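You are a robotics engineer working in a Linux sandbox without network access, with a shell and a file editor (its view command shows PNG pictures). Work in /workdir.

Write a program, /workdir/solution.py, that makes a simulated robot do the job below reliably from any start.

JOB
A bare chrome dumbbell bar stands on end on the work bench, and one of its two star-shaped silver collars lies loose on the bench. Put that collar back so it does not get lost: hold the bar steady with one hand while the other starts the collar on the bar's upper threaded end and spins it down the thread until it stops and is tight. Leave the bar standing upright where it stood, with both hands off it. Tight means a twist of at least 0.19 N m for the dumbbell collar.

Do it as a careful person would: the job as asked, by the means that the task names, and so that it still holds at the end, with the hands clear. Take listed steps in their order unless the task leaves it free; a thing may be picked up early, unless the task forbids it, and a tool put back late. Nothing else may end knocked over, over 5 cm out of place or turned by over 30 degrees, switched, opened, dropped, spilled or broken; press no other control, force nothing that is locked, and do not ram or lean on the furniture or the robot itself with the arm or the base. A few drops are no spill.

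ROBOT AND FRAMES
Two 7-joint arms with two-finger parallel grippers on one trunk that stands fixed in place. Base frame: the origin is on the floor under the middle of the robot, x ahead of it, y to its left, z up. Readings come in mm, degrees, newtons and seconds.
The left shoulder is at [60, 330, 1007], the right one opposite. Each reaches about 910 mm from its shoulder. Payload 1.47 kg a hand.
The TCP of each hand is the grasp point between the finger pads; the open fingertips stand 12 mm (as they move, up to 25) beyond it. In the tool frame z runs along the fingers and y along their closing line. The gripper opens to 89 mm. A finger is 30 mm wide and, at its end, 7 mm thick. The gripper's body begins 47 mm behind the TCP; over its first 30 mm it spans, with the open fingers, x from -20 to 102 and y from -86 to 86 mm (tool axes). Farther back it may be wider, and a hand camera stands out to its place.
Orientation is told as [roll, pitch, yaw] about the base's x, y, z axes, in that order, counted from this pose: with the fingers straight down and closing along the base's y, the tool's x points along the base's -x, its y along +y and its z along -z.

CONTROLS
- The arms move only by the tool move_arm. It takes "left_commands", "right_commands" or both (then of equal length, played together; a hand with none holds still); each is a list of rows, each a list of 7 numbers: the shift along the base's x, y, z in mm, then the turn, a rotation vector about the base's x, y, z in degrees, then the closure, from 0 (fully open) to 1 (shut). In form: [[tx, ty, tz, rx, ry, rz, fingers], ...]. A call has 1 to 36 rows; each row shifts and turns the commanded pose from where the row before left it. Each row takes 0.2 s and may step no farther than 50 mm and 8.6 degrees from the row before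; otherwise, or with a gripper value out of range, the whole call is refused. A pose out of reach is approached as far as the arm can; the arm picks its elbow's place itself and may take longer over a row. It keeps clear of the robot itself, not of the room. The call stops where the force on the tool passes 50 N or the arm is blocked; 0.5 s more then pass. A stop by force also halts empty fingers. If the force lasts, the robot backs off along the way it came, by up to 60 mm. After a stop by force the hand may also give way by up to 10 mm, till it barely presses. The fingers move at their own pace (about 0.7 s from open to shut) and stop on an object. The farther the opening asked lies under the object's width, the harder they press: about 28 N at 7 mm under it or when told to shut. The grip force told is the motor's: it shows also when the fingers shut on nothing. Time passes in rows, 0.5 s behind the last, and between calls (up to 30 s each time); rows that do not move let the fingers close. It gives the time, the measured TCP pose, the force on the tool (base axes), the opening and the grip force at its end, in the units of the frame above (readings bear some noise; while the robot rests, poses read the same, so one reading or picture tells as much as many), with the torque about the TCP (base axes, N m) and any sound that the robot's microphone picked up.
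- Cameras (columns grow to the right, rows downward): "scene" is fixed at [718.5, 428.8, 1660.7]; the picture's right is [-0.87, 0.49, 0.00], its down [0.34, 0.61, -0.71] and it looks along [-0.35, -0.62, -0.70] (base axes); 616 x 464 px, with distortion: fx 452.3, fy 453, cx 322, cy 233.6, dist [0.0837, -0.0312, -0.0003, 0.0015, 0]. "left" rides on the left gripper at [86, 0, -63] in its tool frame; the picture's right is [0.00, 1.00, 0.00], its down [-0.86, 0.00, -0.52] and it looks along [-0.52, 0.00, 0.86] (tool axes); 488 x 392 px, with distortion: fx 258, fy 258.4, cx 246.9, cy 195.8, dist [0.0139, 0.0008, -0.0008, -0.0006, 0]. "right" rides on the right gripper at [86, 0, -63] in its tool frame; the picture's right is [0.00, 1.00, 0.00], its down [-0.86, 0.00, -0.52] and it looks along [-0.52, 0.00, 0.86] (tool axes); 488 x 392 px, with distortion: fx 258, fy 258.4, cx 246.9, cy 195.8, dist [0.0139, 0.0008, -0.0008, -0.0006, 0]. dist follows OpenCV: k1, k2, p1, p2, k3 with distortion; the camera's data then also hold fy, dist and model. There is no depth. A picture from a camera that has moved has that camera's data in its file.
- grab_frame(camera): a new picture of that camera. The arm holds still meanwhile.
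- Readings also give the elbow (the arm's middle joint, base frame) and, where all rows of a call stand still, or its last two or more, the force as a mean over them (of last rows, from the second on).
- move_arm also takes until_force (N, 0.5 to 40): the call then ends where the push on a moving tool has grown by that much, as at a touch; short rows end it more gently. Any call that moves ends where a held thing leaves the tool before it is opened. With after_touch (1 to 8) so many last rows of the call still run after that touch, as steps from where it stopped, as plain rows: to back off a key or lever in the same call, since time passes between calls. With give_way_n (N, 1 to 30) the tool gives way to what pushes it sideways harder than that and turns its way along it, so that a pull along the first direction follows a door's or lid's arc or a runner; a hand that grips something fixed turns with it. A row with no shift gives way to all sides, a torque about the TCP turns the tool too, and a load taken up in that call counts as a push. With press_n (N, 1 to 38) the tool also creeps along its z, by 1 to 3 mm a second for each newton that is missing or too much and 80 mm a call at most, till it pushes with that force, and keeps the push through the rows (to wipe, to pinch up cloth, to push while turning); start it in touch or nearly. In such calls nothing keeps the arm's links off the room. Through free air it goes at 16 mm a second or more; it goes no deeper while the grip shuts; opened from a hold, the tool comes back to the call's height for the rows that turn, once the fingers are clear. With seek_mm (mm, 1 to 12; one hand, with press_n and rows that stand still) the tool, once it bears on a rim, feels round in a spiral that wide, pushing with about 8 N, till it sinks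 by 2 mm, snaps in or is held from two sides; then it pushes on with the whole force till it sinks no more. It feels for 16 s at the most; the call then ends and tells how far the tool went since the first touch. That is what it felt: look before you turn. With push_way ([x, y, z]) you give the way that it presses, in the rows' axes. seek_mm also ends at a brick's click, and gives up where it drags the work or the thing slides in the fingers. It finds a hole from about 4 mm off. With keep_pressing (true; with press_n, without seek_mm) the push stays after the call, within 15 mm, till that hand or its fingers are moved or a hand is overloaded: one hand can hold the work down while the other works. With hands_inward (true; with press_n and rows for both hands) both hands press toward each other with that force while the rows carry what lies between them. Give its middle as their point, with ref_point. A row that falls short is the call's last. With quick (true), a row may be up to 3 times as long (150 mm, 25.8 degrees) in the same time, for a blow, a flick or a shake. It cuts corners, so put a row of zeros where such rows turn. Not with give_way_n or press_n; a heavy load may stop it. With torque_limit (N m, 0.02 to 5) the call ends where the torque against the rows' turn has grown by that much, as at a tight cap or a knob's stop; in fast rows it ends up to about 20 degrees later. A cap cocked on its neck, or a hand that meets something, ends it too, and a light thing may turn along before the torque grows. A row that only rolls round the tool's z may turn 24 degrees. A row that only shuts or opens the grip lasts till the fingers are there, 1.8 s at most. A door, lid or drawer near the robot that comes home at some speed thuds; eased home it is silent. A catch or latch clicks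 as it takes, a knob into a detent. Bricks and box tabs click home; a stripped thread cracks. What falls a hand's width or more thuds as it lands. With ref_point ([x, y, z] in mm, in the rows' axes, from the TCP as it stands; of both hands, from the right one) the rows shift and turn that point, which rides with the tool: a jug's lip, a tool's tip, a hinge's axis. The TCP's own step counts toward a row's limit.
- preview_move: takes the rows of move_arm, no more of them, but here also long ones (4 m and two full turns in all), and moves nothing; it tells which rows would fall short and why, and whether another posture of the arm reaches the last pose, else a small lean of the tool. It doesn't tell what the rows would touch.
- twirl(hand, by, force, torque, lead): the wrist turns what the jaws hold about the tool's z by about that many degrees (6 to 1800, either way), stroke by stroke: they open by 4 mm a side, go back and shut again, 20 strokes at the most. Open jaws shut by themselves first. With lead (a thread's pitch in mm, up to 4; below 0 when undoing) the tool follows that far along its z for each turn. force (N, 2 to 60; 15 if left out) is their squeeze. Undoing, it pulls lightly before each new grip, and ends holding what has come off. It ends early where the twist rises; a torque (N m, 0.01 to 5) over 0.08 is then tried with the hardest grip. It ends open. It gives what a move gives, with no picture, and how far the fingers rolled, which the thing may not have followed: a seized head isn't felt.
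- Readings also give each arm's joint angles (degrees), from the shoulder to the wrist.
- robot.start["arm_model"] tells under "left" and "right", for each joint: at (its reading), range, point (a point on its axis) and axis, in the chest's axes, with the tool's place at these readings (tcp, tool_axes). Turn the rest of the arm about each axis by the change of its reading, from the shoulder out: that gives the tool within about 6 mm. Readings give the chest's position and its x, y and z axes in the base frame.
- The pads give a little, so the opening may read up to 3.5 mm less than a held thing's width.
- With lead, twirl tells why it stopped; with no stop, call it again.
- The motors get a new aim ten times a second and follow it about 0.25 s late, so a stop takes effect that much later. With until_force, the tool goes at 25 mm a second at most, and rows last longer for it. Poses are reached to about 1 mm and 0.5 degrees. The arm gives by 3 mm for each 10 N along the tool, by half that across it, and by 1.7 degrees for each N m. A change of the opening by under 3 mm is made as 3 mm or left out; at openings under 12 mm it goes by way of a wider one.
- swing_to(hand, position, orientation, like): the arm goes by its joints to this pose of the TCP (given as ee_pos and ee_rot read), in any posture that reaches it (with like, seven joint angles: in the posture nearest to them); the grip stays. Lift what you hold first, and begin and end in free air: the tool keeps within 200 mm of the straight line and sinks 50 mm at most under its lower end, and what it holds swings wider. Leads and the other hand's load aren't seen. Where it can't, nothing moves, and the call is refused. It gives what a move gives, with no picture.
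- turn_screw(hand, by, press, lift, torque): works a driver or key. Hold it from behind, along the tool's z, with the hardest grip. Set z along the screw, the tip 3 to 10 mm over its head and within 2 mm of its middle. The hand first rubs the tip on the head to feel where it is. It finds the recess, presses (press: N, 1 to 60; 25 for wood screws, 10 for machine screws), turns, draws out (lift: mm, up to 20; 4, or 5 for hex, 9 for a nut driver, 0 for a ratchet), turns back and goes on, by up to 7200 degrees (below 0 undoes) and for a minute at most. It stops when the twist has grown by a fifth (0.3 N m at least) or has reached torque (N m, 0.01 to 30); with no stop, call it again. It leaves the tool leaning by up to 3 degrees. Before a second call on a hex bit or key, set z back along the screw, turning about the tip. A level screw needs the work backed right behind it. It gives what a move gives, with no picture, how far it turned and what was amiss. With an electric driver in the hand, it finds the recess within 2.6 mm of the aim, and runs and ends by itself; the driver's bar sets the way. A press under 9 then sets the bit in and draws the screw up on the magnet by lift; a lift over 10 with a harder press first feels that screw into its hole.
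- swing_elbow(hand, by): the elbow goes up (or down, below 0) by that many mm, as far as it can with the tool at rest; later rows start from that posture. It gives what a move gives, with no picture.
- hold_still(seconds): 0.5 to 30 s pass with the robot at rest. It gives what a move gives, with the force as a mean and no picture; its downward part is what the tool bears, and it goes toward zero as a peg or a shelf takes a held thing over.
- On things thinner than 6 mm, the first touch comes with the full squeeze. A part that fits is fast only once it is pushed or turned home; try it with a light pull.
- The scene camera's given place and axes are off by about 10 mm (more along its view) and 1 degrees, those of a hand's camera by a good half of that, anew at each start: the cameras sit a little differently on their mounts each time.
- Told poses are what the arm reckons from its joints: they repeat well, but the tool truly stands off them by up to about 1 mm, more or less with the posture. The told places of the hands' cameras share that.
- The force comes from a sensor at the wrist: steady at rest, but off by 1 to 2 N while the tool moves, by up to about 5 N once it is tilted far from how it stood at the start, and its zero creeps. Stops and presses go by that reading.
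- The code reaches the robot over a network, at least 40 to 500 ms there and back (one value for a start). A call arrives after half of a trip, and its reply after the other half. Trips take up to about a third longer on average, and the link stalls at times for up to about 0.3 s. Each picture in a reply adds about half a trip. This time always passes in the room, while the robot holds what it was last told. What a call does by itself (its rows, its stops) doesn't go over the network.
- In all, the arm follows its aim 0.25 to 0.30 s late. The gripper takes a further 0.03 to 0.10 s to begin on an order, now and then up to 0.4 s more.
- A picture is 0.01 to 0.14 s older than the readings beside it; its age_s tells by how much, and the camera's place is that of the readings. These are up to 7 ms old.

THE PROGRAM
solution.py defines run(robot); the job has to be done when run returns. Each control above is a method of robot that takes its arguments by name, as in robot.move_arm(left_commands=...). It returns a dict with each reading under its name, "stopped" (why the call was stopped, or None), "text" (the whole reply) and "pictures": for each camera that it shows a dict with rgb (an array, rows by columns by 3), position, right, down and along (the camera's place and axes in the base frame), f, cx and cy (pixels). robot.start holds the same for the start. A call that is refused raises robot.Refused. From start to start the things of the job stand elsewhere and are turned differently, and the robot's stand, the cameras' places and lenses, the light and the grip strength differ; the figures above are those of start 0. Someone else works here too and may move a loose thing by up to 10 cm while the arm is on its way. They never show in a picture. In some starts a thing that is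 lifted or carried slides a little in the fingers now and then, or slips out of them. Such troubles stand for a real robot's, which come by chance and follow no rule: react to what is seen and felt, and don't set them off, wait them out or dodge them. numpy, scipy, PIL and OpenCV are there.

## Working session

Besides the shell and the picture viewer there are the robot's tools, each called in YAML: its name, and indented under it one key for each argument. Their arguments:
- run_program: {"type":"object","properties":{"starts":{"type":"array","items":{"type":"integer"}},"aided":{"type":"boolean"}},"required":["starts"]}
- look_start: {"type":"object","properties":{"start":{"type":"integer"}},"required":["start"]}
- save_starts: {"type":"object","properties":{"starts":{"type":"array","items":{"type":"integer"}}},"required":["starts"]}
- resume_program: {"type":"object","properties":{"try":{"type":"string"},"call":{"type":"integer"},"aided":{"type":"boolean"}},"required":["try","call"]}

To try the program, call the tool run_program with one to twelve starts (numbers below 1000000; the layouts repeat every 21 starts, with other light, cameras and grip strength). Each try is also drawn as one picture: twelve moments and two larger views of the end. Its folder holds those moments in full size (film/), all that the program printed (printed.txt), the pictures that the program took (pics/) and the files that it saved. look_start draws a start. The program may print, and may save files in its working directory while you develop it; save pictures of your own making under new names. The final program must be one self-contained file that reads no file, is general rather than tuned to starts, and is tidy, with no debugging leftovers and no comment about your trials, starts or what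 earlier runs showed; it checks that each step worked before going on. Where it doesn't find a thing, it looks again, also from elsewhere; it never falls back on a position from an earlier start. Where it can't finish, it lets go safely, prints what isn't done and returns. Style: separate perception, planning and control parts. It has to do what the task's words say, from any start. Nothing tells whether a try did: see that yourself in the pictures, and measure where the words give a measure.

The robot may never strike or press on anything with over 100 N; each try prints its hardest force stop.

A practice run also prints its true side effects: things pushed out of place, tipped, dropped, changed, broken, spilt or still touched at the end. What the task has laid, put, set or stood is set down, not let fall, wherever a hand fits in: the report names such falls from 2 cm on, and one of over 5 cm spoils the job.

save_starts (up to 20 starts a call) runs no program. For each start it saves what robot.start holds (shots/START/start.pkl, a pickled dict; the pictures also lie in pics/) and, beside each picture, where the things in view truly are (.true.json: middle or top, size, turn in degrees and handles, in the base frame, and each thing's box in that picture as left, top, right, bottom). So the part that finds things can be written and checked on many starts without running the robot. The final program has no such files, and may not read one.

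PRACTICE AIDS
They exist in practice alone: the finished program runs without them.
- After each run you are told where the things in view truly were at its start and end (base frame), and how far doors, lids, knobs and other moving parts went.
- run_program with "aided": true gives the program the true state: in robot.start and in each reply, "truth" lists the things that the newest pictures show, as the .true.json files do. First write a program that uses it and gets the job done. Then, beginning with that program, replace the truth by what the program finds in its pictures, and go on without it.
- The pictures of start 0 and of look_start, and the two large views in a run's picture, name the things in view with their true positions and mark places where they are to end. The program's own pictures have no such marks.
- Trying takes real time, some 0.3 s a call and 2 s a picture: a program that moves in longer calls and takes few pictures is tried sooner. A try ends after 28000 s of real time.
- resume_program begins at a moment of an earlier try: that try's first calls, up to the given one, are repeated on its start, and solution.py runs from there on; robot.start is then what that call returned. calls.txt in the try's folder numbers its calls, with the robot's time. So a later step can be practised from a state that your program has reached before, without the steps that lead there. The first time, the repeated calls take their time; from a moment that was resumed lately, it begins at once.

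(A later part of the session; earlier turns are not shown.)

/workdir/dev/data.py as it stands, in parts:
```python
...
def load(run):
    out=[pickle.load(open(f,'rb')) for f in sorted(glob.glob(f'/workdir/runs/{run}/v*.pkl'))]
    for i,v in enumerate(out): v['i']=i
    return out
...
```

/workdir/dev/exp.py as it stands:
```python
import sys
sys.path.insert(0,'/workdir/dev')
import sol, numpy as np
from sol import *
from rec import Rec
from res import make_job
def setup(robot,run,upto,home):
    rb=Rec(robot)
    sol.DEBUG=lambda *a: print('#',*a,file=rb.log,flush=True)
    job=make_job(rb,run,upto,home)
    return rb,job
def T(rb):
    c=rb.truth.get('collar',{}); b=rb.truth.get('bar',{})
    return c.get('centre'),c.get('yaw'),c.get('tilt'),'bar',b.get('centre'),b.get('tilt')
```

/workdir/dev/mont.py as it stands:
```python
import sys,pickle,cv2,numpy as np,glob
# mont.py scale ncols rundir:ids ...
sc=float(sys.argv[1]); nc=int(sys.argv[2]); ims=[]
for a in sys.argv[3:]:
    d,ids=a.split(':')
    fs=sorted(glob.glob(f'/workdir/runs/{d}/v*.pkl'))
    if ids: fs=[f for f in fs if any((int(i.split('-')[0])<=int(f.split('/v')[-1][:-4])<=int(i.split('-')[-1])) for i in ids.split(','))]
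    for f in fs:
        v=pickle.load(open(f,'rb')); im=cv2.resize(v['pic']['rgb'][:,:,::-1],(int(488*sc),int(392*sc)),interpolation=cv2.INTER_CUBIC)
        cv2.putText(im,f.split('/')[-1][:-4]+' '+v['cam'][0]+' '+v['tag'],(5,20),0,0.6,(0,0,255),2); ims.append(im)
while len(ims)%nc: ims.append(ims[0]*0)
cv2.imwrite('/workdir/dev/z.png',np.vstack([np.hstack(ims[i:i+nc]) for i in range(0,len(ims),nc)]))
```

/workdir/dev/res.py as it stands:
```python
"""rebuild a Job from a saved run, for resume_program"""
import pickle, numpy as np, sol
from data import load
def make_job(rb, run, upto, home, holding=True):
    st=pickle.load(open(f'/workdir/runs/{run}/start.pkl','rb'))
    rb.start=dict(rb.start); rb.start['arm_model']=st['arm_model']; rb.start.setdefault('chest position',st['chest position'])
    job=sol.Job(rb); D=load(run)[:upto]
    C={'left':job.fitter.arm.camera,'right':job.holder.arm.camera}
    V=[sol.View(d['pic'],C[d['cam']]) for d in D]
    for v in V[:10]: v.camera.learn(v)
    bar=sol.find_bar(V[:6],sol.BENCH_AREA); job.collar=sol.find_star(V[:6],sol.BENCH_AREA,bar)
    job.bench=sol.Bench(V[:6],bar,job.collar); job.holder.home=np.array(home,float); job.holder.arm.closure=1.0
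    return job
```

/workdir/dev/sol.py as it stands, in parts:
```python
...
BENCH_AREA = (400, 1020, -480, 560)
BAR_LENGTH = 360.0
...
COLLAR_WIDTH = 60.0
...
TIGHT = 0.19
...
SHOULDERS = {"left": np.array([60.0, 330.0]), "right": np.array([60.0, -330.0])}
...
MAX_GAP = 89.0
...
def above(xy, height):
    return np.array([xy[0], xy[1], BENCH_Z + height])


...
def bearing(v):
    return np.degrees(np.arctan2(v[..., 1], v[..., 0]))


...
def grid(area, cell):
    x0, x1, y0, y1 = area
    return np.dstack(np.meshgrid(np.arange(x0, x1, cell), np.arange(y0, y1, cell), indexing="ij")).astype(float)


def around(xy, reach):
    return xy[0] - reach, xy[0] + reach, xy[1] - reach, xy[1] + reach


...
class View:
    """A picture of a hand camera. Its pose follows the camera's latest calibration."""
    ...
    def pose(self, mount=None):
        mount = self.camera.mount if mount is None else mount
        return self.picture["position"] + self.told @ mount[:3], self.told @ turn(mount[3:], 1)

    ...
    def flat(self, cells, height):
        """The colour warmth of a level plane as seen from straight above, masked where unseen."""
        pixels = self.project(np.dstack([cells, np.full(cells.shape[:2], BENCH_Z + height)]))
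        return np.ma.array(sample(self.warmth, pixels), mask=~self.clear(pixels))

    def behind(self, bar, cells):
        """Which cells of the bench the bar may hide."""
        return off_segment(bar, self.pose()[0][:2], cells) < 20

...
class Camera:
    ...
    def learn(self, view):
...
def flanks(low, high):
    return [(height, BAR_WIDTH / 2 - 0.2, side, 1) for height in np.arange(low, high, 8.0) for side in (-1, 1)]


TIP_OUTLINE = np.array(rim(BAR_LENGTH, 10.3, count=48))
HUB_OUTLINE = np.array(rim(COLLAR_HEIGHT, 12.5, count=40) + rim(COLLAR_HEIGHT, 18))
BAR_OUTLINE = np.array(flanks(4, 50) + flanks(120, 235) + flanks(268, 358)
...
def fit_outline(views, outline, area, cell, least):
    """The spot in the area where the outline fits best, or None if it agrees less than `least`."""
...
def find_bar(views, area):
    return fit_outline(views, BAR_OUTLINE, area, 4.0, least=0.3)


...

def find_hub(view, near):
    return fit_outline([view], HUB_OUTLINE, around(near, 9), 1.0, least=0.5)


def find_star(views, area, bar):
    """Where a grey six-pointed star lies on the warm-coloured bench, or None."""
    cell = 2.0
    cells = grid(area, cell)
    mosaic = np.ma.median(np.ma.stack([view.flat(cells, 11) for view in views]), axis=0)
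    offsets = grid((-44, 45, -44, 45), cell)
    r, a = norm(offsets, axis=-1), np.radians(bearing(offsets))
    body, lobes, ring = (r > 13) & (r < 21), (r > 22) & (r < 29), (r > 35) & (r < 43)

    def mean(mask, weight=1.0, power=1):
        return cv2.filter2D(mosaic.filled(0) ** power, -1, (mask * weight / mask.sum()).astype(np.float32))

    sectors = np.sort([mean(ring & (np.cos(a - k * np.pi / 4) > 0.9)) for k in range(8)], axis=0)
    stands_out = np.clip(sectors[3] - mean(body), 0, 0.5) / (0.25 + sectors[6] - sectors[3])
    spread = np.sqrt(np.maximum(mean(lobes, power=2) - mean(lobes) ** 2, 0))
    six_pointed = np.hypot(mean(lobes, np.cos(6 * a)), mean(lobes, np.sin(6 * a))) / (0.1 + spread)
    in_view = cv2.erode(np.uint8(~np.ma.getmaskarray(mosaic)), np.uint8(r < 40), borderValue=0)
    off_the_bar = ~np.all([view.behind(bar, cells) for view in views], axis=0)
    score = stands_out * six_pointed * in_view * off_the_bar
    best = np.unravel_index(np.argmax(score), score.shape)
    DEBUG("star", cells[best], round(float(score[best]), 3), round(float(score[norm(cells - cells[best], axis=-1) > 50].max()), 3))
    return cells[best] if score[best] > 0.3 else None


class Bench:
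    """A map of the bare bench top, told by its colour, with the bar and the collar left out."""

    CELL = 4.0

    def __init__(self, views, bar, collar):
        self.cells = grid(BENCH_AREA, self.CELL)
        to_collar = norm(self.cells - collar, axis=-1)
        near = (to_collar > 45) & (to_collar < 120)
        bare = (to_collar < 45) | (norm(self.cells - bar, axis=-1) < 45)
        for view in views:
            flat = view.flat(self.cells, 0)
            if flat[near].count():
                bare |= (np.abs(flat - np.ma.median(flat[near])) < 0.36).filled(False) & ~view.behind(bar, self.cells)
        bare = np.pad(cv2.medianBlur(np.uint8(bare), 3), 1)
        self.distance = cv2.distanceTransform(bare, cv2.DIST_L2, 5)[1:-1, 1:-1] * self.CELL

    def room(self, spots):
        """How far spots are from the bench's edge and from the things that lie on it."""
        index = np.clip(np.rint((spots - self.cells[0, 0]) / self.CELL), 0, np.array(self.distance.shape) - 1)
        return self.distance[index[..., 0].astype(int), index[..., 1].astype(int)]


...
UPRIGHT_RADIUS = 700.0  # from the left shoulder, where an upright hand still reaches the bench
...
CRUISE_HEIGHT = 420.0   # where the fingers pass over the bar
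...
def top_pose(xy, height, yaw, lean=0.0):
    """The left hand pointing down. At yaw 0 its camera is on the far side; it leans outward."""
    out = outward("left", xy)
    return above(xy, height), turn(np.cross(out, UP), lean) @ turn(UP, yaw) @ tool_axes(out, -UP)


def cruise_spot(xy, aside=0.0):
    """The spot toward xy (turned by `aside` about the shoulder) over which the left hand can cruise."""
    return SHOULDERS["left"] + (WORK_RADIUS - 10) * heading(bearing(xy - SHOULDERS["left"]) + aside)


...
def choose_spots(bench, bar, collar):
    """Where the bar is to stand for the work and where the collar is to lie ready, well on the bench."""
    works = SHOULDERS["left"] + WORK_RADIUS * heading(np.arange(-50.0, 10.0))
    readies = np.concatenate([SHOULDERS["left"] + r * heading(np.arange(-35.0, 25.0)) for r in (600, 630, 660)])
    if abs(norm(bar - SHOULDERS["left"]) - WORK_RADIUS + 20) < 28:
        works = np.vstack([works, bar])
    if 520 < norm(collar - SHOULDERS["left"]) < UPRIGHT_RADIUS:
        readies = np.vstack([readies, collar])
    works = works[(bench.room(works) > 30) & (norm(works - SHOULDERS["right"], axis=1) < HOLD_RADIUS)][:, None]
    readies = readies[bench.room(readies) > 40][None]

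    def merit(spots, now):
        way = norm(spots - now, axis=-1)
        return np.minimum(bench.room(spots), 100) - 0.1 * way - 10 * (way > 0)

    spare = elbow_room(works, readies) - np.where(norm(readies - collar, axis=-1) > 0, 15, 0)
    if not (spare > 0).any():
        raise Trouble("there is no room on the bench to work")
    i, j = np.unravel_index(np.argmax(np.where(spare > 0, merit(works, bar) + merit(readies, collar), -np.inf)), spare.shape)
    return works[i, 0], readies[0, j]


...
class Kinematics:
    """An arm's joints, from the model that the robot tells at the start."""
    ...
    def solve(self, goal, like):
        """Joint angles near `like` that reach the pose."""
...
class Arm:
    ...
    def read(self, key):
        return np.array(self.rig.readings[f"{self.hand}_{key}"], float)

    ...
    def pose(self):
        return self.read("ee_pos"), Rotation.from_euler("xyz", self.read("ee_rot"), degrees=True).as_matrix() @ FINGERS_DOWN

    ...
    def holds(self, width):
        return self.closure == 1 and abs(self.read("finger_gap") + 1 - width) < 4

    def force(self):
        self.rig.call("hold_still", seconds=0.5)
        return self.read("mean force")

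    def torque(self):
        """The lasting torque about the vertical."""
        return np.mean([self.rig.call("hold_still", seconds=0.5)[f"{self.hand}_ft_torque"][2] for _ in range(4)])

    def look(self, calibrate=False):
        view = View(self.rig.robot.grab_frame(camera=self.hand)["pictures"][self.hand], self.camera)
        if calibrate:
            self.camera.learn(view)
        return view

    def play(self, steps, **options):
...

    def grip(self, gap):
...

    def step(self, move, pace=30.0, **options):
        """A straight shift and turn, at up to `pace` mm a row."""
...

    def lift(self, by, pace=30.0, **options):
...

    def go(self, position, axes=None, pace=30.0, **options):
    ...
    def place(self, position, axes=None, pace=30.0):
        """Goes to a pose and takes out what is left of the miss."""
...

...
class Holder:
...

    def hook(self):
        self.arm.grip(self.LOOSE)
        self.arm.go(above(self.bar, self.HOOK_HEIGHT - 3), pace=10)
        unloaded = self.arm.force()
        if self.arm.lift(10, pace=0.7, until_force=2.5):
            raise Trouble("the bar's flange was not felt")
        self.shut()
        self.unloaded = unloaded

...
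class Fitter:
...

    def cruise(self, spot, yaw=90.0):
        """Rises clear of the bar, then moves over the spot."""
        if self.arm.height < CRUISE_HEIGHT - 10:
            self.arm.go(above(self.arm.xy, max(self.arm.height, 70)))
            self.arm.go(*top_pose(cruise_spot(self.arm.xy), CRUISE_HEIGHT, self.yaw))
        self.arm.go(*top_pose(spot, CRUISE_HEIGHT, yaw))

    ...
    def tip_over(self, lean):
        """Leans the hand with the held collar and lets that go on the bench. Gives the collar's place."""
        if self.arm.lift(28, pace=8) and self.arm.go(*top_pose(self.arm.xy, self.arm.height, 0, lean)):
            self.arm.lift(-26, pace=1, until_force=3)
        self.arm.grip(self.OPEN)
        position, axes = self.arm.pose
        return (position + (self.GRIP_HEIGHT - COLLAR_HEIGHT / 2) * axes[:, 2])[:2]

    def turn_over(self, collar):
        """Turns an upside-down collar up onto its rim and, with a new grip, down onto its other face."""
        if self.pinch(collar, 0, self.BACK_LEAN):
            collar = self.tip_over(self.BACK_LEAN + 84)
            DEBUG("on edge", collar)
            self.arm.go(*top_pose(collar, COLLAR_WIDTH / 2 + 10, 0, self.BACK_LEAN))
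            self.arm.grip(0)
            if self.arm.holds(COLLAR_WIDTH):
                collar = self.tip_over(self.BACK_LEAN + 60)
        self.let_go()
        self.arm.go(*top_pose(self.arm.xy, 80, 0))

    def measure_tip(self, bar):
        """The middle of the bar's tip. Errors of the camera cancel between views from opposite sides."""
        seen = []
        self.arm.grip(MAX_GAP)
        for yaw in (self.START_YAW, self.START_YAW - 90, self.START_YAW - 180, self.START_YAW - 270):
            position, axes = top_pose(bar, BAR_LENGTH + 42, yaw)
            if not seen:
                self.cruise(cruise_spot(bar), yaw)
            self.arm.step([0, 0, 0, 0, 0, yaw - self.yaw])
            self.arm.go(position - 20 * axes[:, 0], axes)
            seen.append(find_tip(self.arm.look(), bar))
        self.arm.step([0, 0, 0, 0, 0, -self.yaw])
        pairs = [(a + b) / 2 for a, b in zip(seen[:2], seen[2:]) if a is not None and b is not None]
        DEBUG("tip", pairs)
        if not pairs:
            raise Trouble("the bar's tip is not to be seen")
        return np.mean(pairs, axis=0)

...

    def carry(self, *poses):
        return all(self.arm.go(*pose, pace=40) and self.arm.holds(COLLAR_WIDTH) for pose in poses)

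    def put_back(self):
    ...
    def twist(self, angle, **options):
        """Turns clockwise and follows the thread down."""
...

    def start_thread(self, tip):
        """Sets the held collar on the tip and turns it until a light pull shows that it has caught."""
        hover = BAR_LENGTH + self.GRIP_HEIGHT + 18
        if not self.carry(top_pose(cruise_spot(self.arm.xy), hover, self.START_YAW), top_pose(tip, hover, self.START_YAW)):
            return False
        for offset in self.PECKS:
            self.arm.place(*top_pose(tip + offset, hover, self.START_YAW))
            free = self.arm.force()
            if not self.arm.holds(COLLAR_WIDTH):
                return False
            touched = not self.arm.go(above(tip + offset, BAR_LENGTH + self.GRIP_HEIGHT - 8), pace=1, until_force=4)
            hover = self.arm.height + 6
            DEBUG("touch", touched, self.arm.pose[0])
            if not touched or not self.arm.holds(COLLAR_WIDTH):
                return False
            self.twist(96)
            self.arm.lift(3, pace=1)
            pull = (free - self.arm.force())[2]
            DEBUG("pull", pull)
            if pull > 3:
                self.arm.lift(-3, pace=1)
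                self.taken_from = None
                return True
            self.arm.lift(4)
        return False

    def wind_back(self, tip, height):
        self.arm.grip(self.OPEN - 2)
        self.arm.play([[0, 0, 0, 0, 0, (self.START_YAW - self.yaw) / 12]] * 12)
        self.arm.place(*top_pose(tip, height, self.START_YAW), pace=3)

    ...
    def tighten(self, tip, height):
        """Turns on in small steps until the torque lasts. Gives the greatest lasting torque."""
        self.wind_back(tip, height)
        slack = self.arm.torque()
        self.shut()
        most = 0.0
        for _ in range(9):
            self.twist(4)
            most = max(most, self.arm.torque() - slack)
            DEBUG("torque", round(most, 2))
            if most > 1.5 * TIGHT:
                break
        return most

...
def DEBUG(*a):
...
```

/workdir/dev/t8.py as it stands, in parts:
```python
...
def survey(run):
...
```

resume_program:
  try: "022_start19"
  call: 155
  aided: true

```text
start 19: the program ran to its end; ended at 394 s after 89 calls; force stops 0; side effects: dumbbell low is still touched; picture: runs/025_start19/film.png
truly, at the start (base frame, mm): lower dumbbell middle [554.0, 69.0, 940.0], turned 155.0 degrees
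truly, at the end (base frame, mm): lower dumbbell middle [584.0, 35.0, 940.0], turned 153.0 degrees; dumbbell collar middle [671.0, 309.0, 769.0], turned -159.0 degrees; dumbbell collar middle [584.0, 35.0, 830.0], turned 153.0 degrees; mix disc middle [830.0, 390.0, 765.0], turned -90.0 degrees; mix disc case lid middle [832.0, 390.0, 770.0], turned to -0.0 degrees (shut 0.0, open 170.0); backup disc case lid middle [830.0, 210.0, 770.0], turned to -0.0 degrees (shut 0.0, open 170.0); mix disc case middle [838.0, 390.0, 764.0], turned -90.0 degrees; backup disc case middle [836.0, 210.0, 764.0], turned -90.0 degrees; track sheet middle [830.0, 590.0, 760.0], turned -86.0 degrees; kitchen scale tare button middle [1004.0, 345.0, 779.0], slid to -0.0 (shut 0.0, open 2.0); ink pad middle [1015.0, 180.0, 768.0], turned -90.0 degrees; rubber stamp middle [1000.0, 50.0, 799.0], turned -90.0 degrees; kitchen scale middle [1090.0, 400.0, 769.0], turned -90.0 degrees; duster middle [894.0, -235.0, 761.0], its own corners [[783.0, -355.0, 761.0], [999.0, -349.0, 763.0], [996.0, -131.0, 764.0], [781.0, -135.0, 762.0]], 100% lying open
truly, parts that move: backup disc case lid turns from 0 (shut) to 170 (open) degrees: -0 at the start, -0 to -0 on the way, -0 at the end; mix disc case lid turns from 0 (shut) to 170 (open) degrees: -0 at the start, -0 to -0 on the way, -0 at the end; kitchen scale tare button slides from 0 (shut) to 2 (open) mm: -0 at the start, -0 to -0 on the way, -0 at the end
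[[-175.0, 175.0], [-116.0, 118.0], [-175.0, 175.0], [-3.0, 181.0], [-175.0, 175.0], [-95.0, 178.0], [-175.0, 175.0]]
[608. 196.] [599.1 144.4] [659.63 309.06]
([664.0, 311.0, 769.0], -21.0, 180, 'bar', [585.0, 35.0, 940.0], 0)
[660. 310.] False 59
([671.0, 309.0, 769.0], -159.0, 0, 'bar', [584.0, 35.0, 940.0], 0)
(array([670.2, 310.3]), True)
```

```bash
cd /workdir; awk '/^59 /,0' runs/025_start19/log.txt | grep -v " r p=" | sed "s/('bar.*('collar'//" | cut -c1-180 | head -50; python dev/mont.py 0.8 4 025_start19:0-20
```

```text
59 grab left v07 
# fit 64 [670.7 313.3] 0.22
60 move_ 1  t=338.9 l p=[660.6, 310.0, 820.3] F=[0.12, 0.06, -0.04] T=[-0.05, 0.03, 0.0] gap=74.1 g=0.1 q=[14, 35, -14, 94, 10, 52, 34]
61 move_ 6  t=341.0 l p=[659.6, 309.7, 808.5] F=[-0.1, 0.2, 0.2] T=[-0.03, 0.0, -0.02] gap=74.1 g=0.2 q=[6, 41, -6, 83, 4, 64, -3]
62 move_ 7 {'until_force': 6} t=343.1 l p=[659.6, 309.9, 783.4] F=[0.2, 0.1, 0.2] T=[-0.01, 0.03, 0.0] gap=74.1 g=0.0 q=[6, 44, -6, 84, 4, 61, -3]
63 move_ 1  t=344.0 l p=[660.8, 311.0, 784.6] F=[-0.2, 0.8, 0.0] T=[-0.07, 0.0, 0.01] gap=74.1 g=0.1 q=[6, 44, -6, 83, 4, 61, -2]
64 move_ 1  t=344.9 l p=[660.5, 309.1, 784.0] F=[0.0, 0.1, 0.3] T=[-0.03, 0.01, -0.01] gap=74.1 g=0.2 q=[6, 44, -6, 83, 4, 61, -2]
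65 move_ 1  t=345.9 l p=[659.7, 310.4, 783.6] F=[-0.1, 0.0, 0.0] T=[-0.01, 0.0, -0.01] gap=74.1 g=0.1 q=[6, 44, -6, 84, 4, 61, -3]
66 move_ 1  t=347.8 l p=[659.9, 310.3, 783.9] F=[0.14, 0.02, 0.08] T=[0.03, 0.03, -0.02] gap=60.1 g=25.2 q=[6, 44, -6, 84, 4, 61, -3]
     truth [, [664.0, 310.0, 769.0], -21.0, 180)]
67 move_ 4  t=349.3 l p=[659.0, 310.4, 811.6] F=[-0.1, 0.0, -1.3] T=[0.0, 0.01, -0.01] gap=60.1 g=25.6 q=[6, 41, -6, 83, 4, 64, -2]
     truth [, [663.0, 310.0, 797.0], -21.0, 180)]
68 move_ 11  t=352.4 l p=[659.5, 310.0, 811.7] F=[-0.2, -0.3, -1.6] T=[-0.02, -0.01, 0.08] gap=60.1 g=24.7 q=[-4, 54, 7, 127, 0, -76, -6]
     truth [, [676.0, 309.0, 814.0], -76.0, 96)]
69 move_ 26 {'until_force': 3} t=357.1 l p=[659.9, 310.1, 793.2] F=[0.2, 0.0, -1.2] T=[-0.02, 0.02, 0.07] gap=60.1 g=24.8 q=[-4, 57, 7, 125, -1, -77, -6]
    STOPPED stopped in row 21 (left hand): the force on the tool changed by as much as was asked; the 
     truth [, [676.0, 309.0, 796.0], -75.0, 96)]
70 move_ 1  t=358.3 l p=[659.1, 310.0, 793.7] F=[-0.04, -0.26, 0.49] T=[-0.03, 0.0, 0.07] gap=74.1 g=0.1 q=[-4, 57, 7, 125, -1, -78, -6]
     truth [, [673.0, 309.0, 790.0], -92.0, 90)]
# on edge [671.71 309.63]
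71 move_ 11  t=361.3 l p=[671.4, 310.5, 800.1] F=[0.2, 0.4, -0.3] T=[-0.06, 0.07, 0.0] gap=74.1 g=0.1 q=[7, 44, -8, 79, 6, 64, -4]
72 move_ 1  t=363.2 l p=[671.3, 310.2, 800.0] F=[0.16, -0.12, 0.08] T=[-0.02, 0.04, 0.0] gap=59.6 g=24.9 q=[7, 44, -8, 79, 6, 64, -4]
     truth [, [673.0, 310.0, 790.0], -92.0, 90)]
73 move_ 4  t=364.7 l p=[671.3, 310.0, 827.8] F=[-0.3, 0.4, -1.5] T=[-0.07, -0.02, 0.01] gap=59.6 g=24.8 q=[7, 42, -8, 78, 6, 68, -3]
     truth [, [673.0, 310.0, 817.0], -92.0, 90)]
74 move_ 8  t=367.2 l p=[671.3, 310.5, 828.1] F=[0.1, 0.1, -1.5] T=[-0.03, 0.01, 0.02] gap=59.6 g=25.0 q=[-6, 32, 10, 132, 7, -36, -10]
     truth [, [682.0, 310.0, 824.0], -154.0, 30)]
75 move_ 26 {'until_force': 3} t=373.1 l p=[671.7, 310.2, 802.0] F=[-0.1, -0.1, -1.4] T=[-0.01, 0.01, 0.05] gap=59.6 g=25.1 q=[-6, 37, 10, 130, 6, -39, -10]
     truth [, [682.0, 310.0, 798.0], -155.0, 30)]
76 move_ 1  t=374.2 l p=[671.7, 310.2, 802.1] F=[0.02, -0.02, -0.45] T=[-0.01, 0.01, 0.04] gap=74.1 g=0.1 q=[-6, 37, 10, 130, 6, -39, -10]
     truth [, [671.0, 309.0, 769.0], -159.0, 0)]
77 move_ 1  t=375.2 l p=[671.7, 310.2, 801.9] F=[0.01, 0.0, -0.19] T=[-0.04, 0.0, 0.01] gap=74.1 g=0.0 q=[-6, 37, 10, 130, 6, -39, -10]
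78 move_ 1  t=376.1 l p=[670.9, 310.3, 826.3] F=[0.2, 0.1, -0.1] T=[-0.04, 0.02, 0.02] gap=74.1 g=0.0 q=[-6, 33, 10, 132, 7, -36, -9]
79 move_ 7  t=378.2 l p=[672.3, 311.3, 842.1] F=[0.6, 0.4, 0.0] T=[-0.06, 0.09, -0.01] gap=74.1 g=0.0 q=[11, 35, -11, 90, 8, 56, -5]
80 move_ 1  t=379.3 l p=[671.4, 310.3, 841.3] F=[0.18, 0.16, 0.03] T=[-0.02, 0.03, 0.01] gap=88.8 g=0.1 q=[11, 35, -11, 90, 8, 56, -5]
81 move_ 1  t=380.2 l p=[671.4, 310.3, 841.3] F=[0.21, 0.16, -0.04] T=[-0.02, 0.03, 0.01] gap=88.8 g=0.1 q=[11, 35, -11, 90, 8, 56, -5]
82 move_ 12  t=383.4 l p=[620.4, 311.8, 1179.3] F=[0.5, 0.4, -0.3] T=[-0.06, 0.09, -0.01] gap=88.8 g=0.0 q=[7, 29, -11, 41, 6, 110, -2]
83 move_ 12  t=386.5 l p=[619.7, 340.7, 1181.1] F=[-0.1, 0.3, 0.1] T=[-0.03, 0.01, 0.0] gap=88.8 g=0.1 q=[10, 31, -24, 40, 12, 111, 85]
84 grab left v08 
# star [668. 310.] 0.679 0.22
85 move_ 7  t=389.0 l p=[619.5, 310.7, 1179.1] F=[0.4, 0.1, -0.3] T=[-0.02, 0.08, 0.0] gap=88.8 g=0.1 q=[9, 30, -15, 41, 8, 110, 37]
86 move_ 10  t=391.7 l p=[668.4, 309.4, 911.3] F=[0.2, 0.3, 0.5] T=[-0.07, 0.04, 0.0] gap=88.8 g=0.0 q=[16, 31, -18, 86, 10, 65, 34]
87 grab left v09 
# star [670. 310.] 0.648 0.0
88 move_ 4  t=393.5 l p=[669.6, 310.3, 819.9] F=[0.2, 0.1, 0.1] T=[-0.03, 0.05, 0.0] gap=88.8 g=0.0 q=[15, 37, -16, 91, 12, 54, 33]
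89 grab left v10 
# fit 64 [670.2 310.3] 0.85
```

View /workdir/dev/z.png

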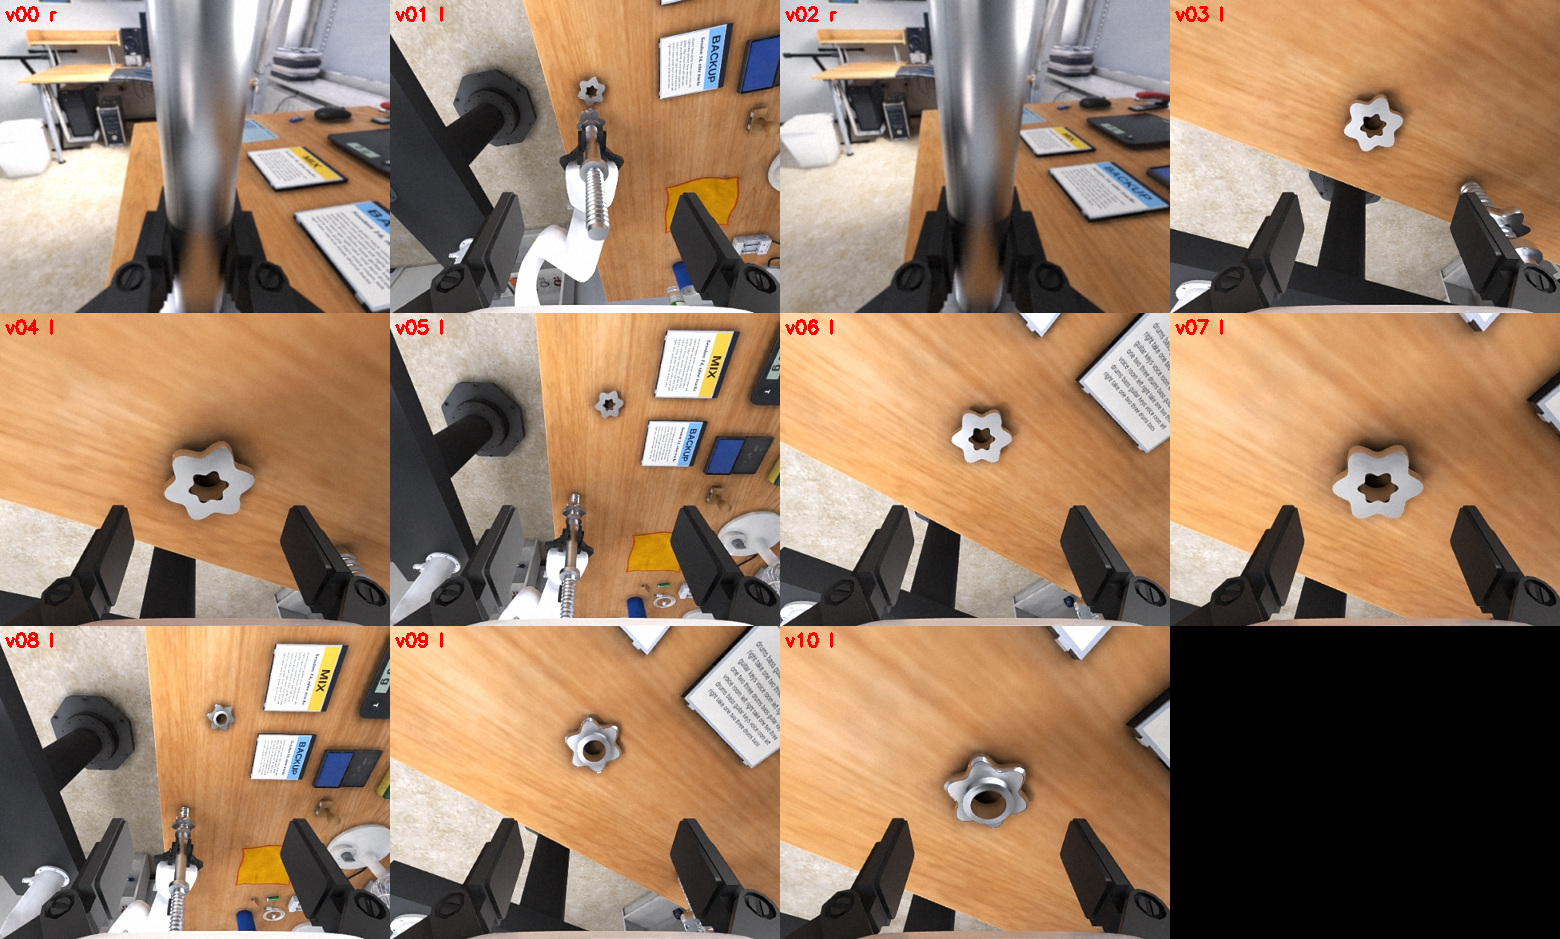

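```bash
cd /workdir; cat > /tmp/t.py <<'E'
import sys; sys.path.insert(0,'dev')
from t8 import *
sol.DEBUG=lambda *a: print(*a)
D,V=survey('019_start19')
for v in V[6:10]: v.camera.learn(v)
cam=V[3].camera; print(cam.mount)
for d in load('025_start19'):
    if d['cam']=='right':
        v=View(d['pic'],cam); p=np.array(d['state']['right_ee_pos'])
        print(p,d['truth']['bar']['centre'],find_bar([v],around(p,20)))
        H=np.array(flanks(180,245))
        fit_outline([v],H,around(p,20),1.0,0)
K=Kinematics(pickle.load(open('runs/019_start19/start.pkl','rb'))['arm_model']['left'],np.array([0,0,1007.]))
for R in (520,560,600,640,680,700):
    o=[]
    for h,l,like in((30,76,(0,57,0,125,0,-77,0)),(24,-8,(0,44,0,84,0,61,0)),(70,-8,(0,44,0,84,0,61,0))):
        try: o.append(np.round(K.solve(top_pose(np.array([60+R,330.]),h,0,l),like))[[1,3,5]])
        except Trouble: o.append(None)
    print(R,o)
E
python /tmp/t.py
```

```text
[-1.46  2.36  7.1   0.05  0.22 -0.1 ]
fit 124 [599.3 161.1] 0.31
[599.  144.4 915.1] [599.0, 143.0, 940.0] [599.3 161.1]
fit 18 [599.7 141. ] 0.8
fit 124 [593.1  50.4] 0.27
[584.4  32.5 914.6] [585.0, 35.0, 940.0] None
fit 18 [585.3  31.4] 0.78
520 [array([ 56., 138., -90.]), array([ 29., 108.,  51.]), array([ 25., 106.,  57.])]
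560 [array([ 56., 132., -84.]), array([36., 97., 55.]), array([32., 95., 61.])]
600 [array([ 57., 124., -78.]), array([43., 84., 61.]), array([40., 82., 66.])]
640 [array([ 59., 116., -72.]), array([52., 68., 68.]), array([49., 66., 73.])]
680 [array([ 62., 108., -65.]), array([67., 42., 79.]), array([65., 37., 86.])]
700 [array([ 64., 103., -62.]), None, None]
```

```bash
cd /workdir; cat > dev/tq.py <<'E'
import sys,re,numpy as np
for run in sys.argv[1:]:
    L=open(f'/workdir/runs/{run}/log.txt').read().split('\n')
    i=[k for k,l in enumerate(L) if 'torque grew' in l][-1]
    j=[k for k,l in enumerate(L) if l.startswith('# torque')][-1]
    out=[];a={'l':[],'r':[]};tr=''
    print(run,re.findall(r'T=\[.*?\]',L[i-1]))
    for l in L[i:j+1]:
        m=re.search(r'hold_.* ([lr]) p=.*T=\[(.*?)\].*g=(.*?) ',l)
        if m: a[m[1]].append(float(m[2].split(',')[2])); g=m[3]
        elif 'truth' in l: tr=re.findall(r"\], (-?[\d.]+), \d+\)",l)
        elif a['l']:
            out.append(f"{np.mean(a['l']):.3f}/{np.mean(a['r']):.3f} {'/'.join(t[:-2] for t in tr)}"); a={'l':[],'r':[]}
    print('  g',g,' | '.join(out))
E
python dev/tq.py 019_start{0,3,6,9,19} 020_start2 018_start5
```

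```text
019_start0 ['T=[-0.11, 0.22, -0.2]']
  g 28.1 0.010/0.057 -176/-4 | 0.195/-0.107 -176/-7 | 0.225/-0.130 -176/-11 | 0.215/-0.130 -176/-15 | 0.228/-0.138 -177/-19 | 0.367/-0.268 -177/-22
019_start3 ['T=[-0.14, 0.01, -0.17]']
  g 24.0 0.020/-0.107 89/-1 | 0.255/-0.383 88/-4 | 0.270/-0.392 88/-8 | 0.272/-0.392 88/-12 | 0.225/-0.323 84/-16 | 0.225/-0.315 80/-20 | 0.182/-0.268 76/-24 | 0.207/-0.263 72/-28 | 0.043/-0.087 68/-32 | 0.157/-0.268 64/-36
019_start6 ['T=[-0.02, 0.02, -0.25]']
  g 18.7 0.003/0.062 -116/-3 | 0.242/-0.180 -117/-6 | 0.260/-0.195 -117/-10 | 0.283/-0.210 -118/-14 | 0.280/-0.205 -118/-18 | 0.273/-0.185 -121/-21 | 0.188/-0.100 -125/-25 | 0.140/-0.035 -129/-29 | 0.205/-0.085 -133/-33 | 0.178/-0.068 -137/-37
019_start9 ['T=[-0.01, -0.01, -0.22]']
  g 27.6 -0.020/-0.350 33/-1 | 0.165/-0.555 33/-5 | 0.223/-0.622 33/-9 | 0.268/-0.635 33/-13
019_start19 ['T=[-0.07, -0.13, -0.22]']
  g 24.4 0.000/-0.055 153/1 | 0.193/-0.245 153/-3 | 0.230/-0.277 153/-7 | 0.278/-0.318 153/-11 | 0.253/-0.333 152/-14 | 0.362/-0.435 150/-18
020_start2 ['T=[-0.28, -0.21, -0.2]']
  g 21.5 -0.003/-0.020 -177/-15 | 0.125/-0.155 -179/-18 | 0.103/-0.080 179/-22 | 0.065/-0.045 175/-26 | 0.205/-0.193 172/-30 | 0.215/-0.205 171/-34 | 0.258/-0.247 170/-38 | 0.268/-0.258 169/-42 | 0.235/-0.203 165/-46 | 0.190/-0.117 160/-50
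018_start5 ['T=[0.06, 0.03, -0.18]']
  g 28.0 0.010/-0.148 -119/-4 | 0.325/-0.450 -120/-7
```

```bash
cd /workdir; python - <<'E'
s=open('dev/sol.py').read()
def rep(a,b):
    global s
    assert s.count(a)==1,(s.count(a),a)
    s=s.replace(a,b)
rep('''HUB_OUTLINE =''','''HANDLE_OUTLINE = np.array(flanks(180, 245))
HUB_OUTLINE =''')
rep('''def find_hub(view, near):''','''def find_handle(view, near):
    return fit_outline([view], HANDLE_OUTLINE, around(near, 16), 1.0, least=0.5)


def find_hub(view, near):''')
rep('''    def hook(self):
        self.arm.grip(self.LOOSE)
        self.arm.go(above(self.bar, self.HOOK_HEIGHT - 3), pace=10)
''','''    def middle(self):
        """Where the TCP is level with the held bar's axis. Every new grip lets the bar creep along the fingers."""
        seen, ahead = find_handle(self.arm.look(), self.bar), self.arm.pose[1][:2, 2]
        return self.bar if seen is None else self.bar + ahead * ((seen - self.bar) @ ahead)

    def hook(self):
        middle = self.middle()
        self.arm.grip(self.LOOSE)
        self.arm.go(above(middle, self.HOOK_HEIGHT - 3), pace=10)
''')
rep('''            self.arm.lift(-26, pace=1, until_force=3)
        self.arm.grip(self.OPEN)
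        position, axes''','''            self.arm.go(above(self.arm.xy, 23), pace=1.5, until_force=3)
        self.arm.grip(self.OPEN)
        position, axes''')
rep('''        if self.arm.lift(28, pace=8) and''','''        if self.arm.go(above(self.arm.xy, 52), pace=8) and''')
rep('''                collar = self.tip_over(self.BACK_LEAN + 60)''','''                self.tip_over(self.BACK_LEAN + 60)''')
rep("if 520 < norm(collar - SHOULDERS[\"left\"]) < UPRIGHT_RADIUS:","if 570 < norm(collar - SHOULDERS[\"left\"]) < 675:")
rep('''        if not self.carry(top_pose(cruise_spot(self.arm.xy), hover, self.START_YAW), top_pose(tip, hover, self.START_YAW)):
            return False
        for offset in self.PECKS:
            self.arm.place(*top_pose(tip + offset, hover, self.START_YAW))
            free = self.arm.force()
            if not self.arm.holds(COLLAR_WIDTH):
                return False
            touched = not self.arm.go(above(tip + offset, BAR_LENGTH + self.GRIP_HEIGHT - 8), pace=1, until_force=4)
            hover = self.arm.height + 6
            DEBUG("touch", touched, self.arm.pose[0])
            if not touched or not self.arm.holds(COLLAR_WIDTH):
                return False
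            self.twist(96)
''','''        self.carry((self.arm.xy, 230), (cruise_spot(tip, 9), hover), (tip, hover))
        if norm(self.arm.xy - tip) > 30:
            return False
        for offset in self.PECKS:
            self.arm.place(*top_pose(tip + offset, hover, self.START_YAW))
            free = self.arm.force()
            if self.arm.holds(COLLAR_WIDTH) and not self.touch_tip(tip + offset, 8):
                return False
            DEBUG("touch", self.arm.pose[0])
            if not self.arm.holds(COLLAR_WIDTH) and not self.regrip(tip):
                return False
            hover = self.arm.height + 6
            self.twist(96)
''')
rep('''    def carry(self, *poses):
        return all(self.arm.go(*pose, pace=40) and self.arm.holds(COLLAR_WIDTH) for pose in poses)
''','''    def carry(self, *way):
        """Carries the collar past spots at given heights, as far as it stays in the fingers."""
        for spot, height in way:
            if not self.arm.go(*top_pose(spot, height, self.START_YAW)) or not self.arm.holds(COLLAR_WIDTH):
                return
''')
rep('''    def start_thread(self, tip):''','''    def touch_tip(self, tip, depth):
        """Lowers the hand over the tip, by at most `depth` under a seated collar's place. Tells of a touch."""
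        return not self.arm.go(above(tip, BAR_LENGTH + self.GRIP_HEIGHT - depth), pace=1, until_force=4)

    def regrip(self, tip):
        """Feels for a collar that slipped from the fingers right over the tip and may sit on it."""
        self.arm.grip(MAX_GAP)
        self.touch_tip(tip, 0)
        self.arm.grip(0)
        return self.arm.holds(COLLAR_WIDTH)

    def start_thread(self, tip):''')
rep('''            most = max(most, self.arm.torque() - slack)
            DEBUG("torque", round(most, 2))
            if most > 1.5 * TIGHT:
                break
''','''            torque = self.arm.torque() - slack
            most = max(most, torque)
            DEBUG("torque", round(torque, 2))
            bar_slips = torque < most - 0.03
            if most > (1.25 if bar_slips else 1.5) * TIGHT:
                break
''')
open('dev/sol.py','w').write(s)
E
cat > solution.py <<'E'
import sys
sys.path.insert(0,'/workdir/dev')
from exp import *
def run(robot):
    rb,job=setup(robot,'019_start19',20,(554.1,65.2))
    f,h=job.fitter,job.holder; a=f.arm
    a.closure=1-74/89
    c=np.array([672,309.6])
    a.go(*top_pose(c,40,0))
    for yaw in (0,50,90):
        a.grip(0); a.go(*top_pose(c,40,yaw)); a.grip(74); a.lift(60); print(T(rb))
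        a.grip(89)
        for aside, y in ((3, 90), (-15, -90), (18, 90), (-15, 90), (3, -90), (-30, 0)):
            f.cruise(cruise_spot(c, aside), y); a.look()
        f.cruise(cruise_spot(c), yaw); a.go(*top_pose(c,150,yaw)); a.look(); a.go(*top_pose(c,40,yaw))
E
```

```text
(no output)
```

resume_program:
  try: "025_start19"
  call: 225
  aided: true

```text
start 19: the program crashed; ended at 385 s after 11 calls; force stops 0; side effects: dumbbell low collar a tipped; dumbbell low is still touched; picture: runs/026_start19/film.png
truly, at the start (base frame, mm): lower dumbbell middle [554.0, 69.0, 940.0], turned 155.0 degrees
truly, at the end (base frame, mm): lower dumbbell middle [584.0, 35.0, 940.0], turned 153.0 degrees; dumbbell collar middle [584.0, 35.0, 830.0], turned 153.0 degrees; dumbbell collar middle [673.0, 307.0, 790.0], turned -92.0 degrees; backup disc case lid middle [830.0, 210.0, 770.0], turned to -0.0 degrees (shut 0.0, open 170.0); backup disc middle [828.0, 210.0, 765.0], turned -90.0 degrees; backup disc case middle [836.0, 210.0, 764.0], turned -90.0 degrees; rubber stamp middle [1000.0, 50.0, 799.0], turned -90.0 degrees; duster middle [894.0, -235.0, 761.0], its own corners [[783.0, -355.0, 761.0], [999.0, -349.0, 763.0], [996.0, -131.0, 764.0], [781.0, -135.0, 762.0]], 100% lying open
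truly, parts that move: backup disc case lid turns from 0 (shut) to 170 (open) degrees: -0 at the start, -0 to -0 on the way, -0 at the end; mix disc case lid turns from 0 (shut) to 170 (open) degrees: -0 at the start, -0 to -0 on the way, -0 at the end; kitchen scale tare button slides from 0 (shut) to 2 (open) mm: -0 at the start, -0 to -0 on the way, -0 at the end
([673.0, 307.0, 790.0], -92.0, 90, 'bar', [584.0, 35.0, 940.0], 0)
Traceback (most recent call last):
  File "solution.py", line 14, in run
    f.cruise(cruise_spot(c, aside), y); a.look()
    ~~~~~~~~^^^^^^^^^^^^^^^^^^^^^^^^^^
  File "/workdir/dev/sol.py", line 724, in cruise
    self.arm.go(*top_pose(spot, CRUISE_HEIGHT, yaw))
    ~~~~~~~~~~~^^^^^^^^^^^^^^^^^^^^^^^^^^^^^^^^^^^^^
  File "/workdir/dev/sol.py", line 548, in go
    raise Trouble(f"the {self.hand} hand fell short of a pose")
sol.Trouble: the left hand fell short of a pose
```

```bash
cd /workdir; python - <<'E'
s=open('dev/sol.py').read()
def rep(a,b):
    global s
    assert s.count(a)==1,(s.count(a),a)
    s=s.replace(a,b)
rep('''        self.arm.go(*top_pose(spot, CRUISE_HEIGHT, yaw))
''','''        if abs(yaw - self.yaw) > 120:
            self.swivel(yaw)
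        self.arm.go(*top_pose(spot, CRUISE_HEIGHT, yaw))
''')
rep('''    def cruise(self, spot, yaw=90.0):''','''    def swivel(self, yaw):
        """Rolls the upright hand to a yaw, the way round that the wrist allows."""
        angle = yaw - self.yaw
        count = int(abs(angle) / 22) + 1
        self.arm.play([[0, 0, 0, 0, 0, angle / count]] * count)

    def cruise(self, spot, yaw=90.0):''')
rep("            self.arm.step([0, 0, 0, 0, 0, yaw - self.yaw])\n","            self.swivel(yaw)\n")
rep("        self.arm.step([0, 0, 0, 0, 0, -self.yaw])\n","        self.swivel(0)\n")
rep("        self.arm.play([[0, 0, 0, 0, 0, (self.START_YAW - self.yaw) / 12]] * 12)\n","        self.swivel(self.START_YAW)\n")
open('dev/sol.py','w').write(s)
E
```

```text
(no output)
```

resume_program:
  try: "025_start19"
  call: 225
  aided: true

```text
start 19: the program ran to its end; ended at 495 s after 79 calls; force stops 0; side effects: dumbbell low collar a tipped; dumbbell low is still touched; picture: runs/027_start19/film.png
truly, at the start (base frame, mm): lower dumbbell middle [554.0, 69.0, 940.0], turned 155.0 degrees
truly, at the end (base frame, mm): lower dumbbell middle [584.0, 35.0, 940.0], turned 153.0 degrees; dumbbell collar middle [671.0, 311.0, 790.0], turned -2.0 degrees; dumbbell collar middle [584.0, 35.0, 830.0], turned 153.0 degrees; mix disc middle [830.0, 390.0, 765.0], turned -90.0 degrees; mix disc case lid middle [832.0, 390.0, 770.0], turned to -0.0 degrees (shut 0.0, open 170.0); backup disc middle [828.0, 210.0, 765.0], turned -90.0 degrees; backup disc case lid middle [830.0, 210.0, 770.0], turned to -0.0 degrees (shut 0.0, open 170.0); mix disc case middle [838.0, 390.0, 764.0], turned -90.0 degrees; backup disc case middle [836.0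, 210.0, 764.0], turned -90.0 degrees; track sheet middle [830.0, 590.0, 760.0], turned -86.0 degrees; kitchen scale tare button middle [1004.0, 345.0, 779.0], slid to -0.0 (shut 0.0, open 2.0); ink pad middle [1015.0, 180.0, 768.0], turned -90.0 degrees; rubber stamp middle [1000.0, 50.0, 799.0], turned -90.0 degrees; kitchen scale middle [1090.0, 400.0, 769.0], turned -90.0 degrees; duster middle [894.0, -235.0, 761.0], its own corners [[783.0, -355.0, 761.0], [999.0, -349.0, 763.0], [996.0, -131.0, 764.0], [781.0, -135.0, 762.0]], 100% lying open
truly, parts that move: mix disc case lid turns from 0 (shut) to 170 (open) degrees: -0 at the start, -0 to -0 on the way, -0 at the end; backup disc case lid turns from 0 (shut) to 170 (open) degrees: -0 at the start, -0 to -0 on the way, -0 at the end; kitchen scale tare button slides from 0 (shut) to 2 (open) mm: -0 at the start, -0 to -0 on the way, -0 at the end
([672.0, 310.0, 790.0], -92.0, 90, 'bar', [584.0, 35.0, 940.0], 0)
([672.0, 310.0, 790.0], -42.0, 90, 'bar', [584.0, 35.0, 940.0], 0)
([671.0, 311.0, 790.0], -2.0, 90, 'bar', [584.0, 35.0, 940.0], 0)
```

```bash
cd /workdir; python dev/mont.py 0.5 7 027_start19:
```

```text
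(no output)
```

View /workdir/dev/z.png

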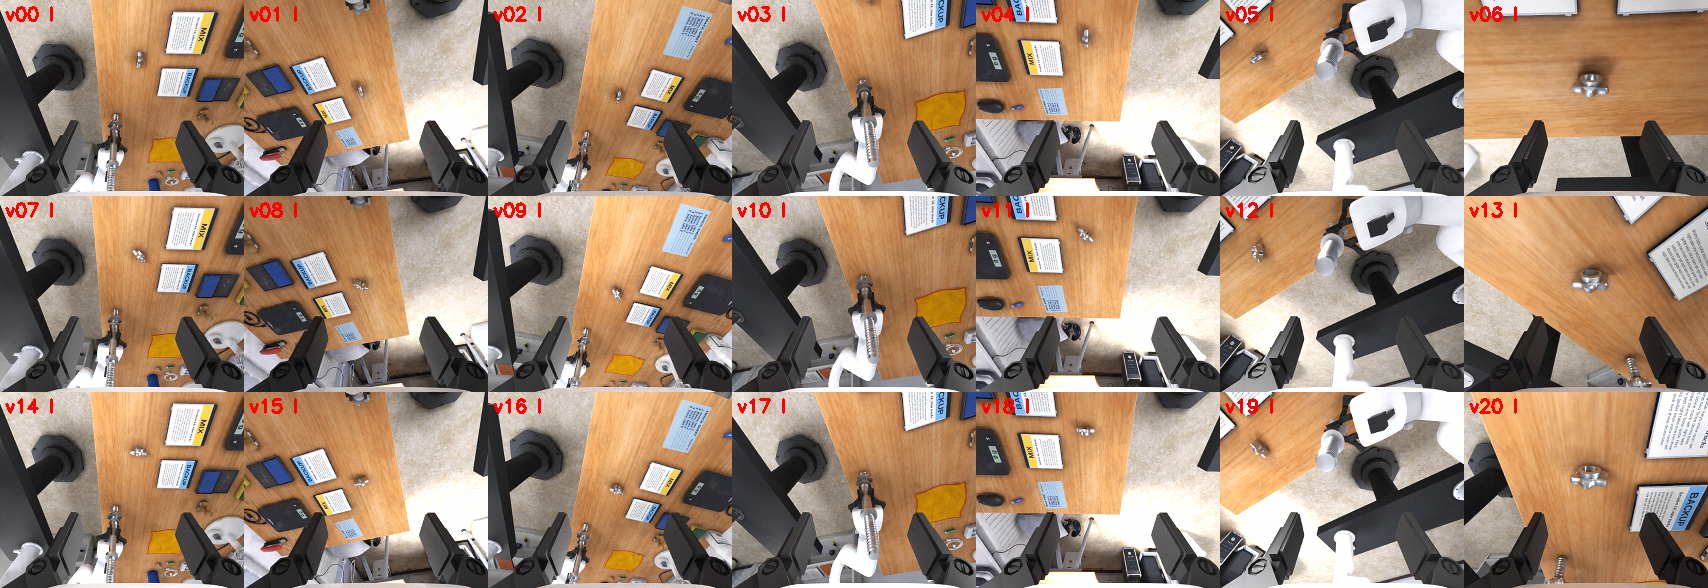

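```bash
cd /workdir; python - <<'E'
s=open('dev/sol.py').read()
a=s.index('def find_star('); b=s.index('class Bench:')
s=s[:a]+'''def grey_patches(views, cells, height, bar):
    """For each cell: how well a grey patch there stands out from the warm-coloured bench, and how starlike it is."""
    mosaic = np.ma.median(np.ma.stack([view.flat(cells, height) for view in views]), axis=0)
    offsets = grid((-44, 45, -44, 45), PATCH_CELL)
    r, a = norm(offsets, axis=-1), np.radians(bearing(offsets))
    body, lobes, ring = (r > 13) & (r < 21), (r > 22) & (r < 29), (r > 35) & (r < 43)

    def mean(mask, weight=1.0, power=1):
        return cv2.filter2D(mosaic.filled(0) ** power, -1, (mask * weight / mask.sum()).astype(np.float32))

    sectors = np.sort([mean(ring & (np.cos(a - k * np.pi / 4) > 0.9)) for k in range(8)], axis=0)
    stands_out = np.clip(sectors[3] - mean(body), 0, 0.5) / (0.25 + sectors[6] - sectors[3])
    spread = np.sqrt(np.maximum(mean(lobes, power=2) - mean(lobes) ** 2, 0))
    six_pointed = np.hypot(mean(lobes, np.cos(6 * a)), mean(lobes, np.sin(6 * a))) / (0.1 + spread)
    in_view = cv2.erode(np.uint8(~np.ma.getmaskarray(mosaic)), np.uint8(r < 40), borderValue=0)
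    off_the_bar = ~np.all([view.behind(bar, cells) for view in views], axis=0)
    return stands_out * in_view * off_the_bar, six_pointed


def best_cell(cells, score, least):
    best = np.unravel_index(np.argmax(score), score.shape)
    DEBUG("star", cells[best], round(float(score[best]), 3), round(float(score[norm(cells - cells[best], axis=-1) > 50].max()), 3))
    return cells[best] if score[best] > least else None


def find_star(views, area, bar):
    """Where the collar lies flat on the bench, either way up, or None."""
    cells = grid(area, PATCH_CELL)
    stands_out, six_pointed = grey_patches(views, cells, 11, bar)
    return best_cell(cells, stands_out * six_pointed, least=0.3)


def find_stray(views, area, bar, bench):
    """Where something grey, like the collar on its rim, has turned up on what was bare bench, or None."""
    cells = grid(area, PATCH_CELL)
    stands_out, _ = grey_patches(views, cells, COLLAR_WIDTH / 2, bar)
    return best_cell(cells, stands_out * (bench.room(cells) > 16) * (norm(cells - bar, axis=-1) > 45), least=0.3)


'''+s[b:]
s=s.replace('''def grey_patches(''','''PATCH_CELL = 2.0


def grey_patches(''',1)
open('dev/sol.py','w').write(s)
E
cat > /tmp/t.py <<'E'
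import sys; sys.path.insert(0,'dev')
from t8 import *
sol.DEBUG=lambda *a: print(*a[1:],end=' | ')
D,V=survey('019_start19')
for v in V[6:10]: v.camera.learn(v)
cam=V[0].camera
bar=find_bar(V[:6],BENCH_AREA); B=Bench(V[:6],bar,find_star(V[:6],BENCH_AREA,bar)); print()
W=[View(d['pic'],cam) for d in load('027_start19')]; bar=np.array([584.,33])
for k in range(3):
    w=W[7*k:7*k+7]
    for v in w[:6]: find_star([v],BENCH_AREA,bar)
    print('\n  stray',end=' '); find_stray(w[:6],BENCH_AREA,bar,B); find_stray(w[6:],around((672,310),70),bar,B);find_star(w[6:],around((672,310),70),bar); print()
E
python /tmp/t.py
```

```text
124 [553.9  69.6] 0.55 | [666. 150.] 0.484 0.145 | 
[908. 362.] 0.229 0.208 | [842. 330.] 0.196 0.128 | [842. 452.] 0.191 0.177 | [774. 158.] 0.101 0.093 | [670. 318.] 0.221 0.197 | [668. 324.] 0.14 0.114 | 
  stray [930. 136.] 1.828 1.721 | [662. 304.] 1.631 0.0 | [660. 310.] 0.256 0.0 | 
[908. 428.] 0.225 0.219 | [676. 326.] 0.271 0.185 | [674. 292.] 0.22 0.193 | [774. 160.] 0.099 0.096 | [908. 420.] 0.222 0.214 | [670. 332.] 0.242 0.118 | 
  stray [930. 136.] 1.824 1.794 | [664. 308.] 1.707 0.0 | [664. 302.] 0.347 0.0 | 
[672. 298.] 0.29 0.22 | [674. 326.] 0.365 0.187 | [680. 298.] 0.285 0.199 | [774. 158.] 0.101 0.097 | [672. 312.] 0.215 0.195 | [666. 332.] 0.28 0.112 | 
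  stray [932. 134.] 1.81 1.711 | [664. 306.] 1.915 0.0 | [670. 300.] 0.333 0.0 | 
```

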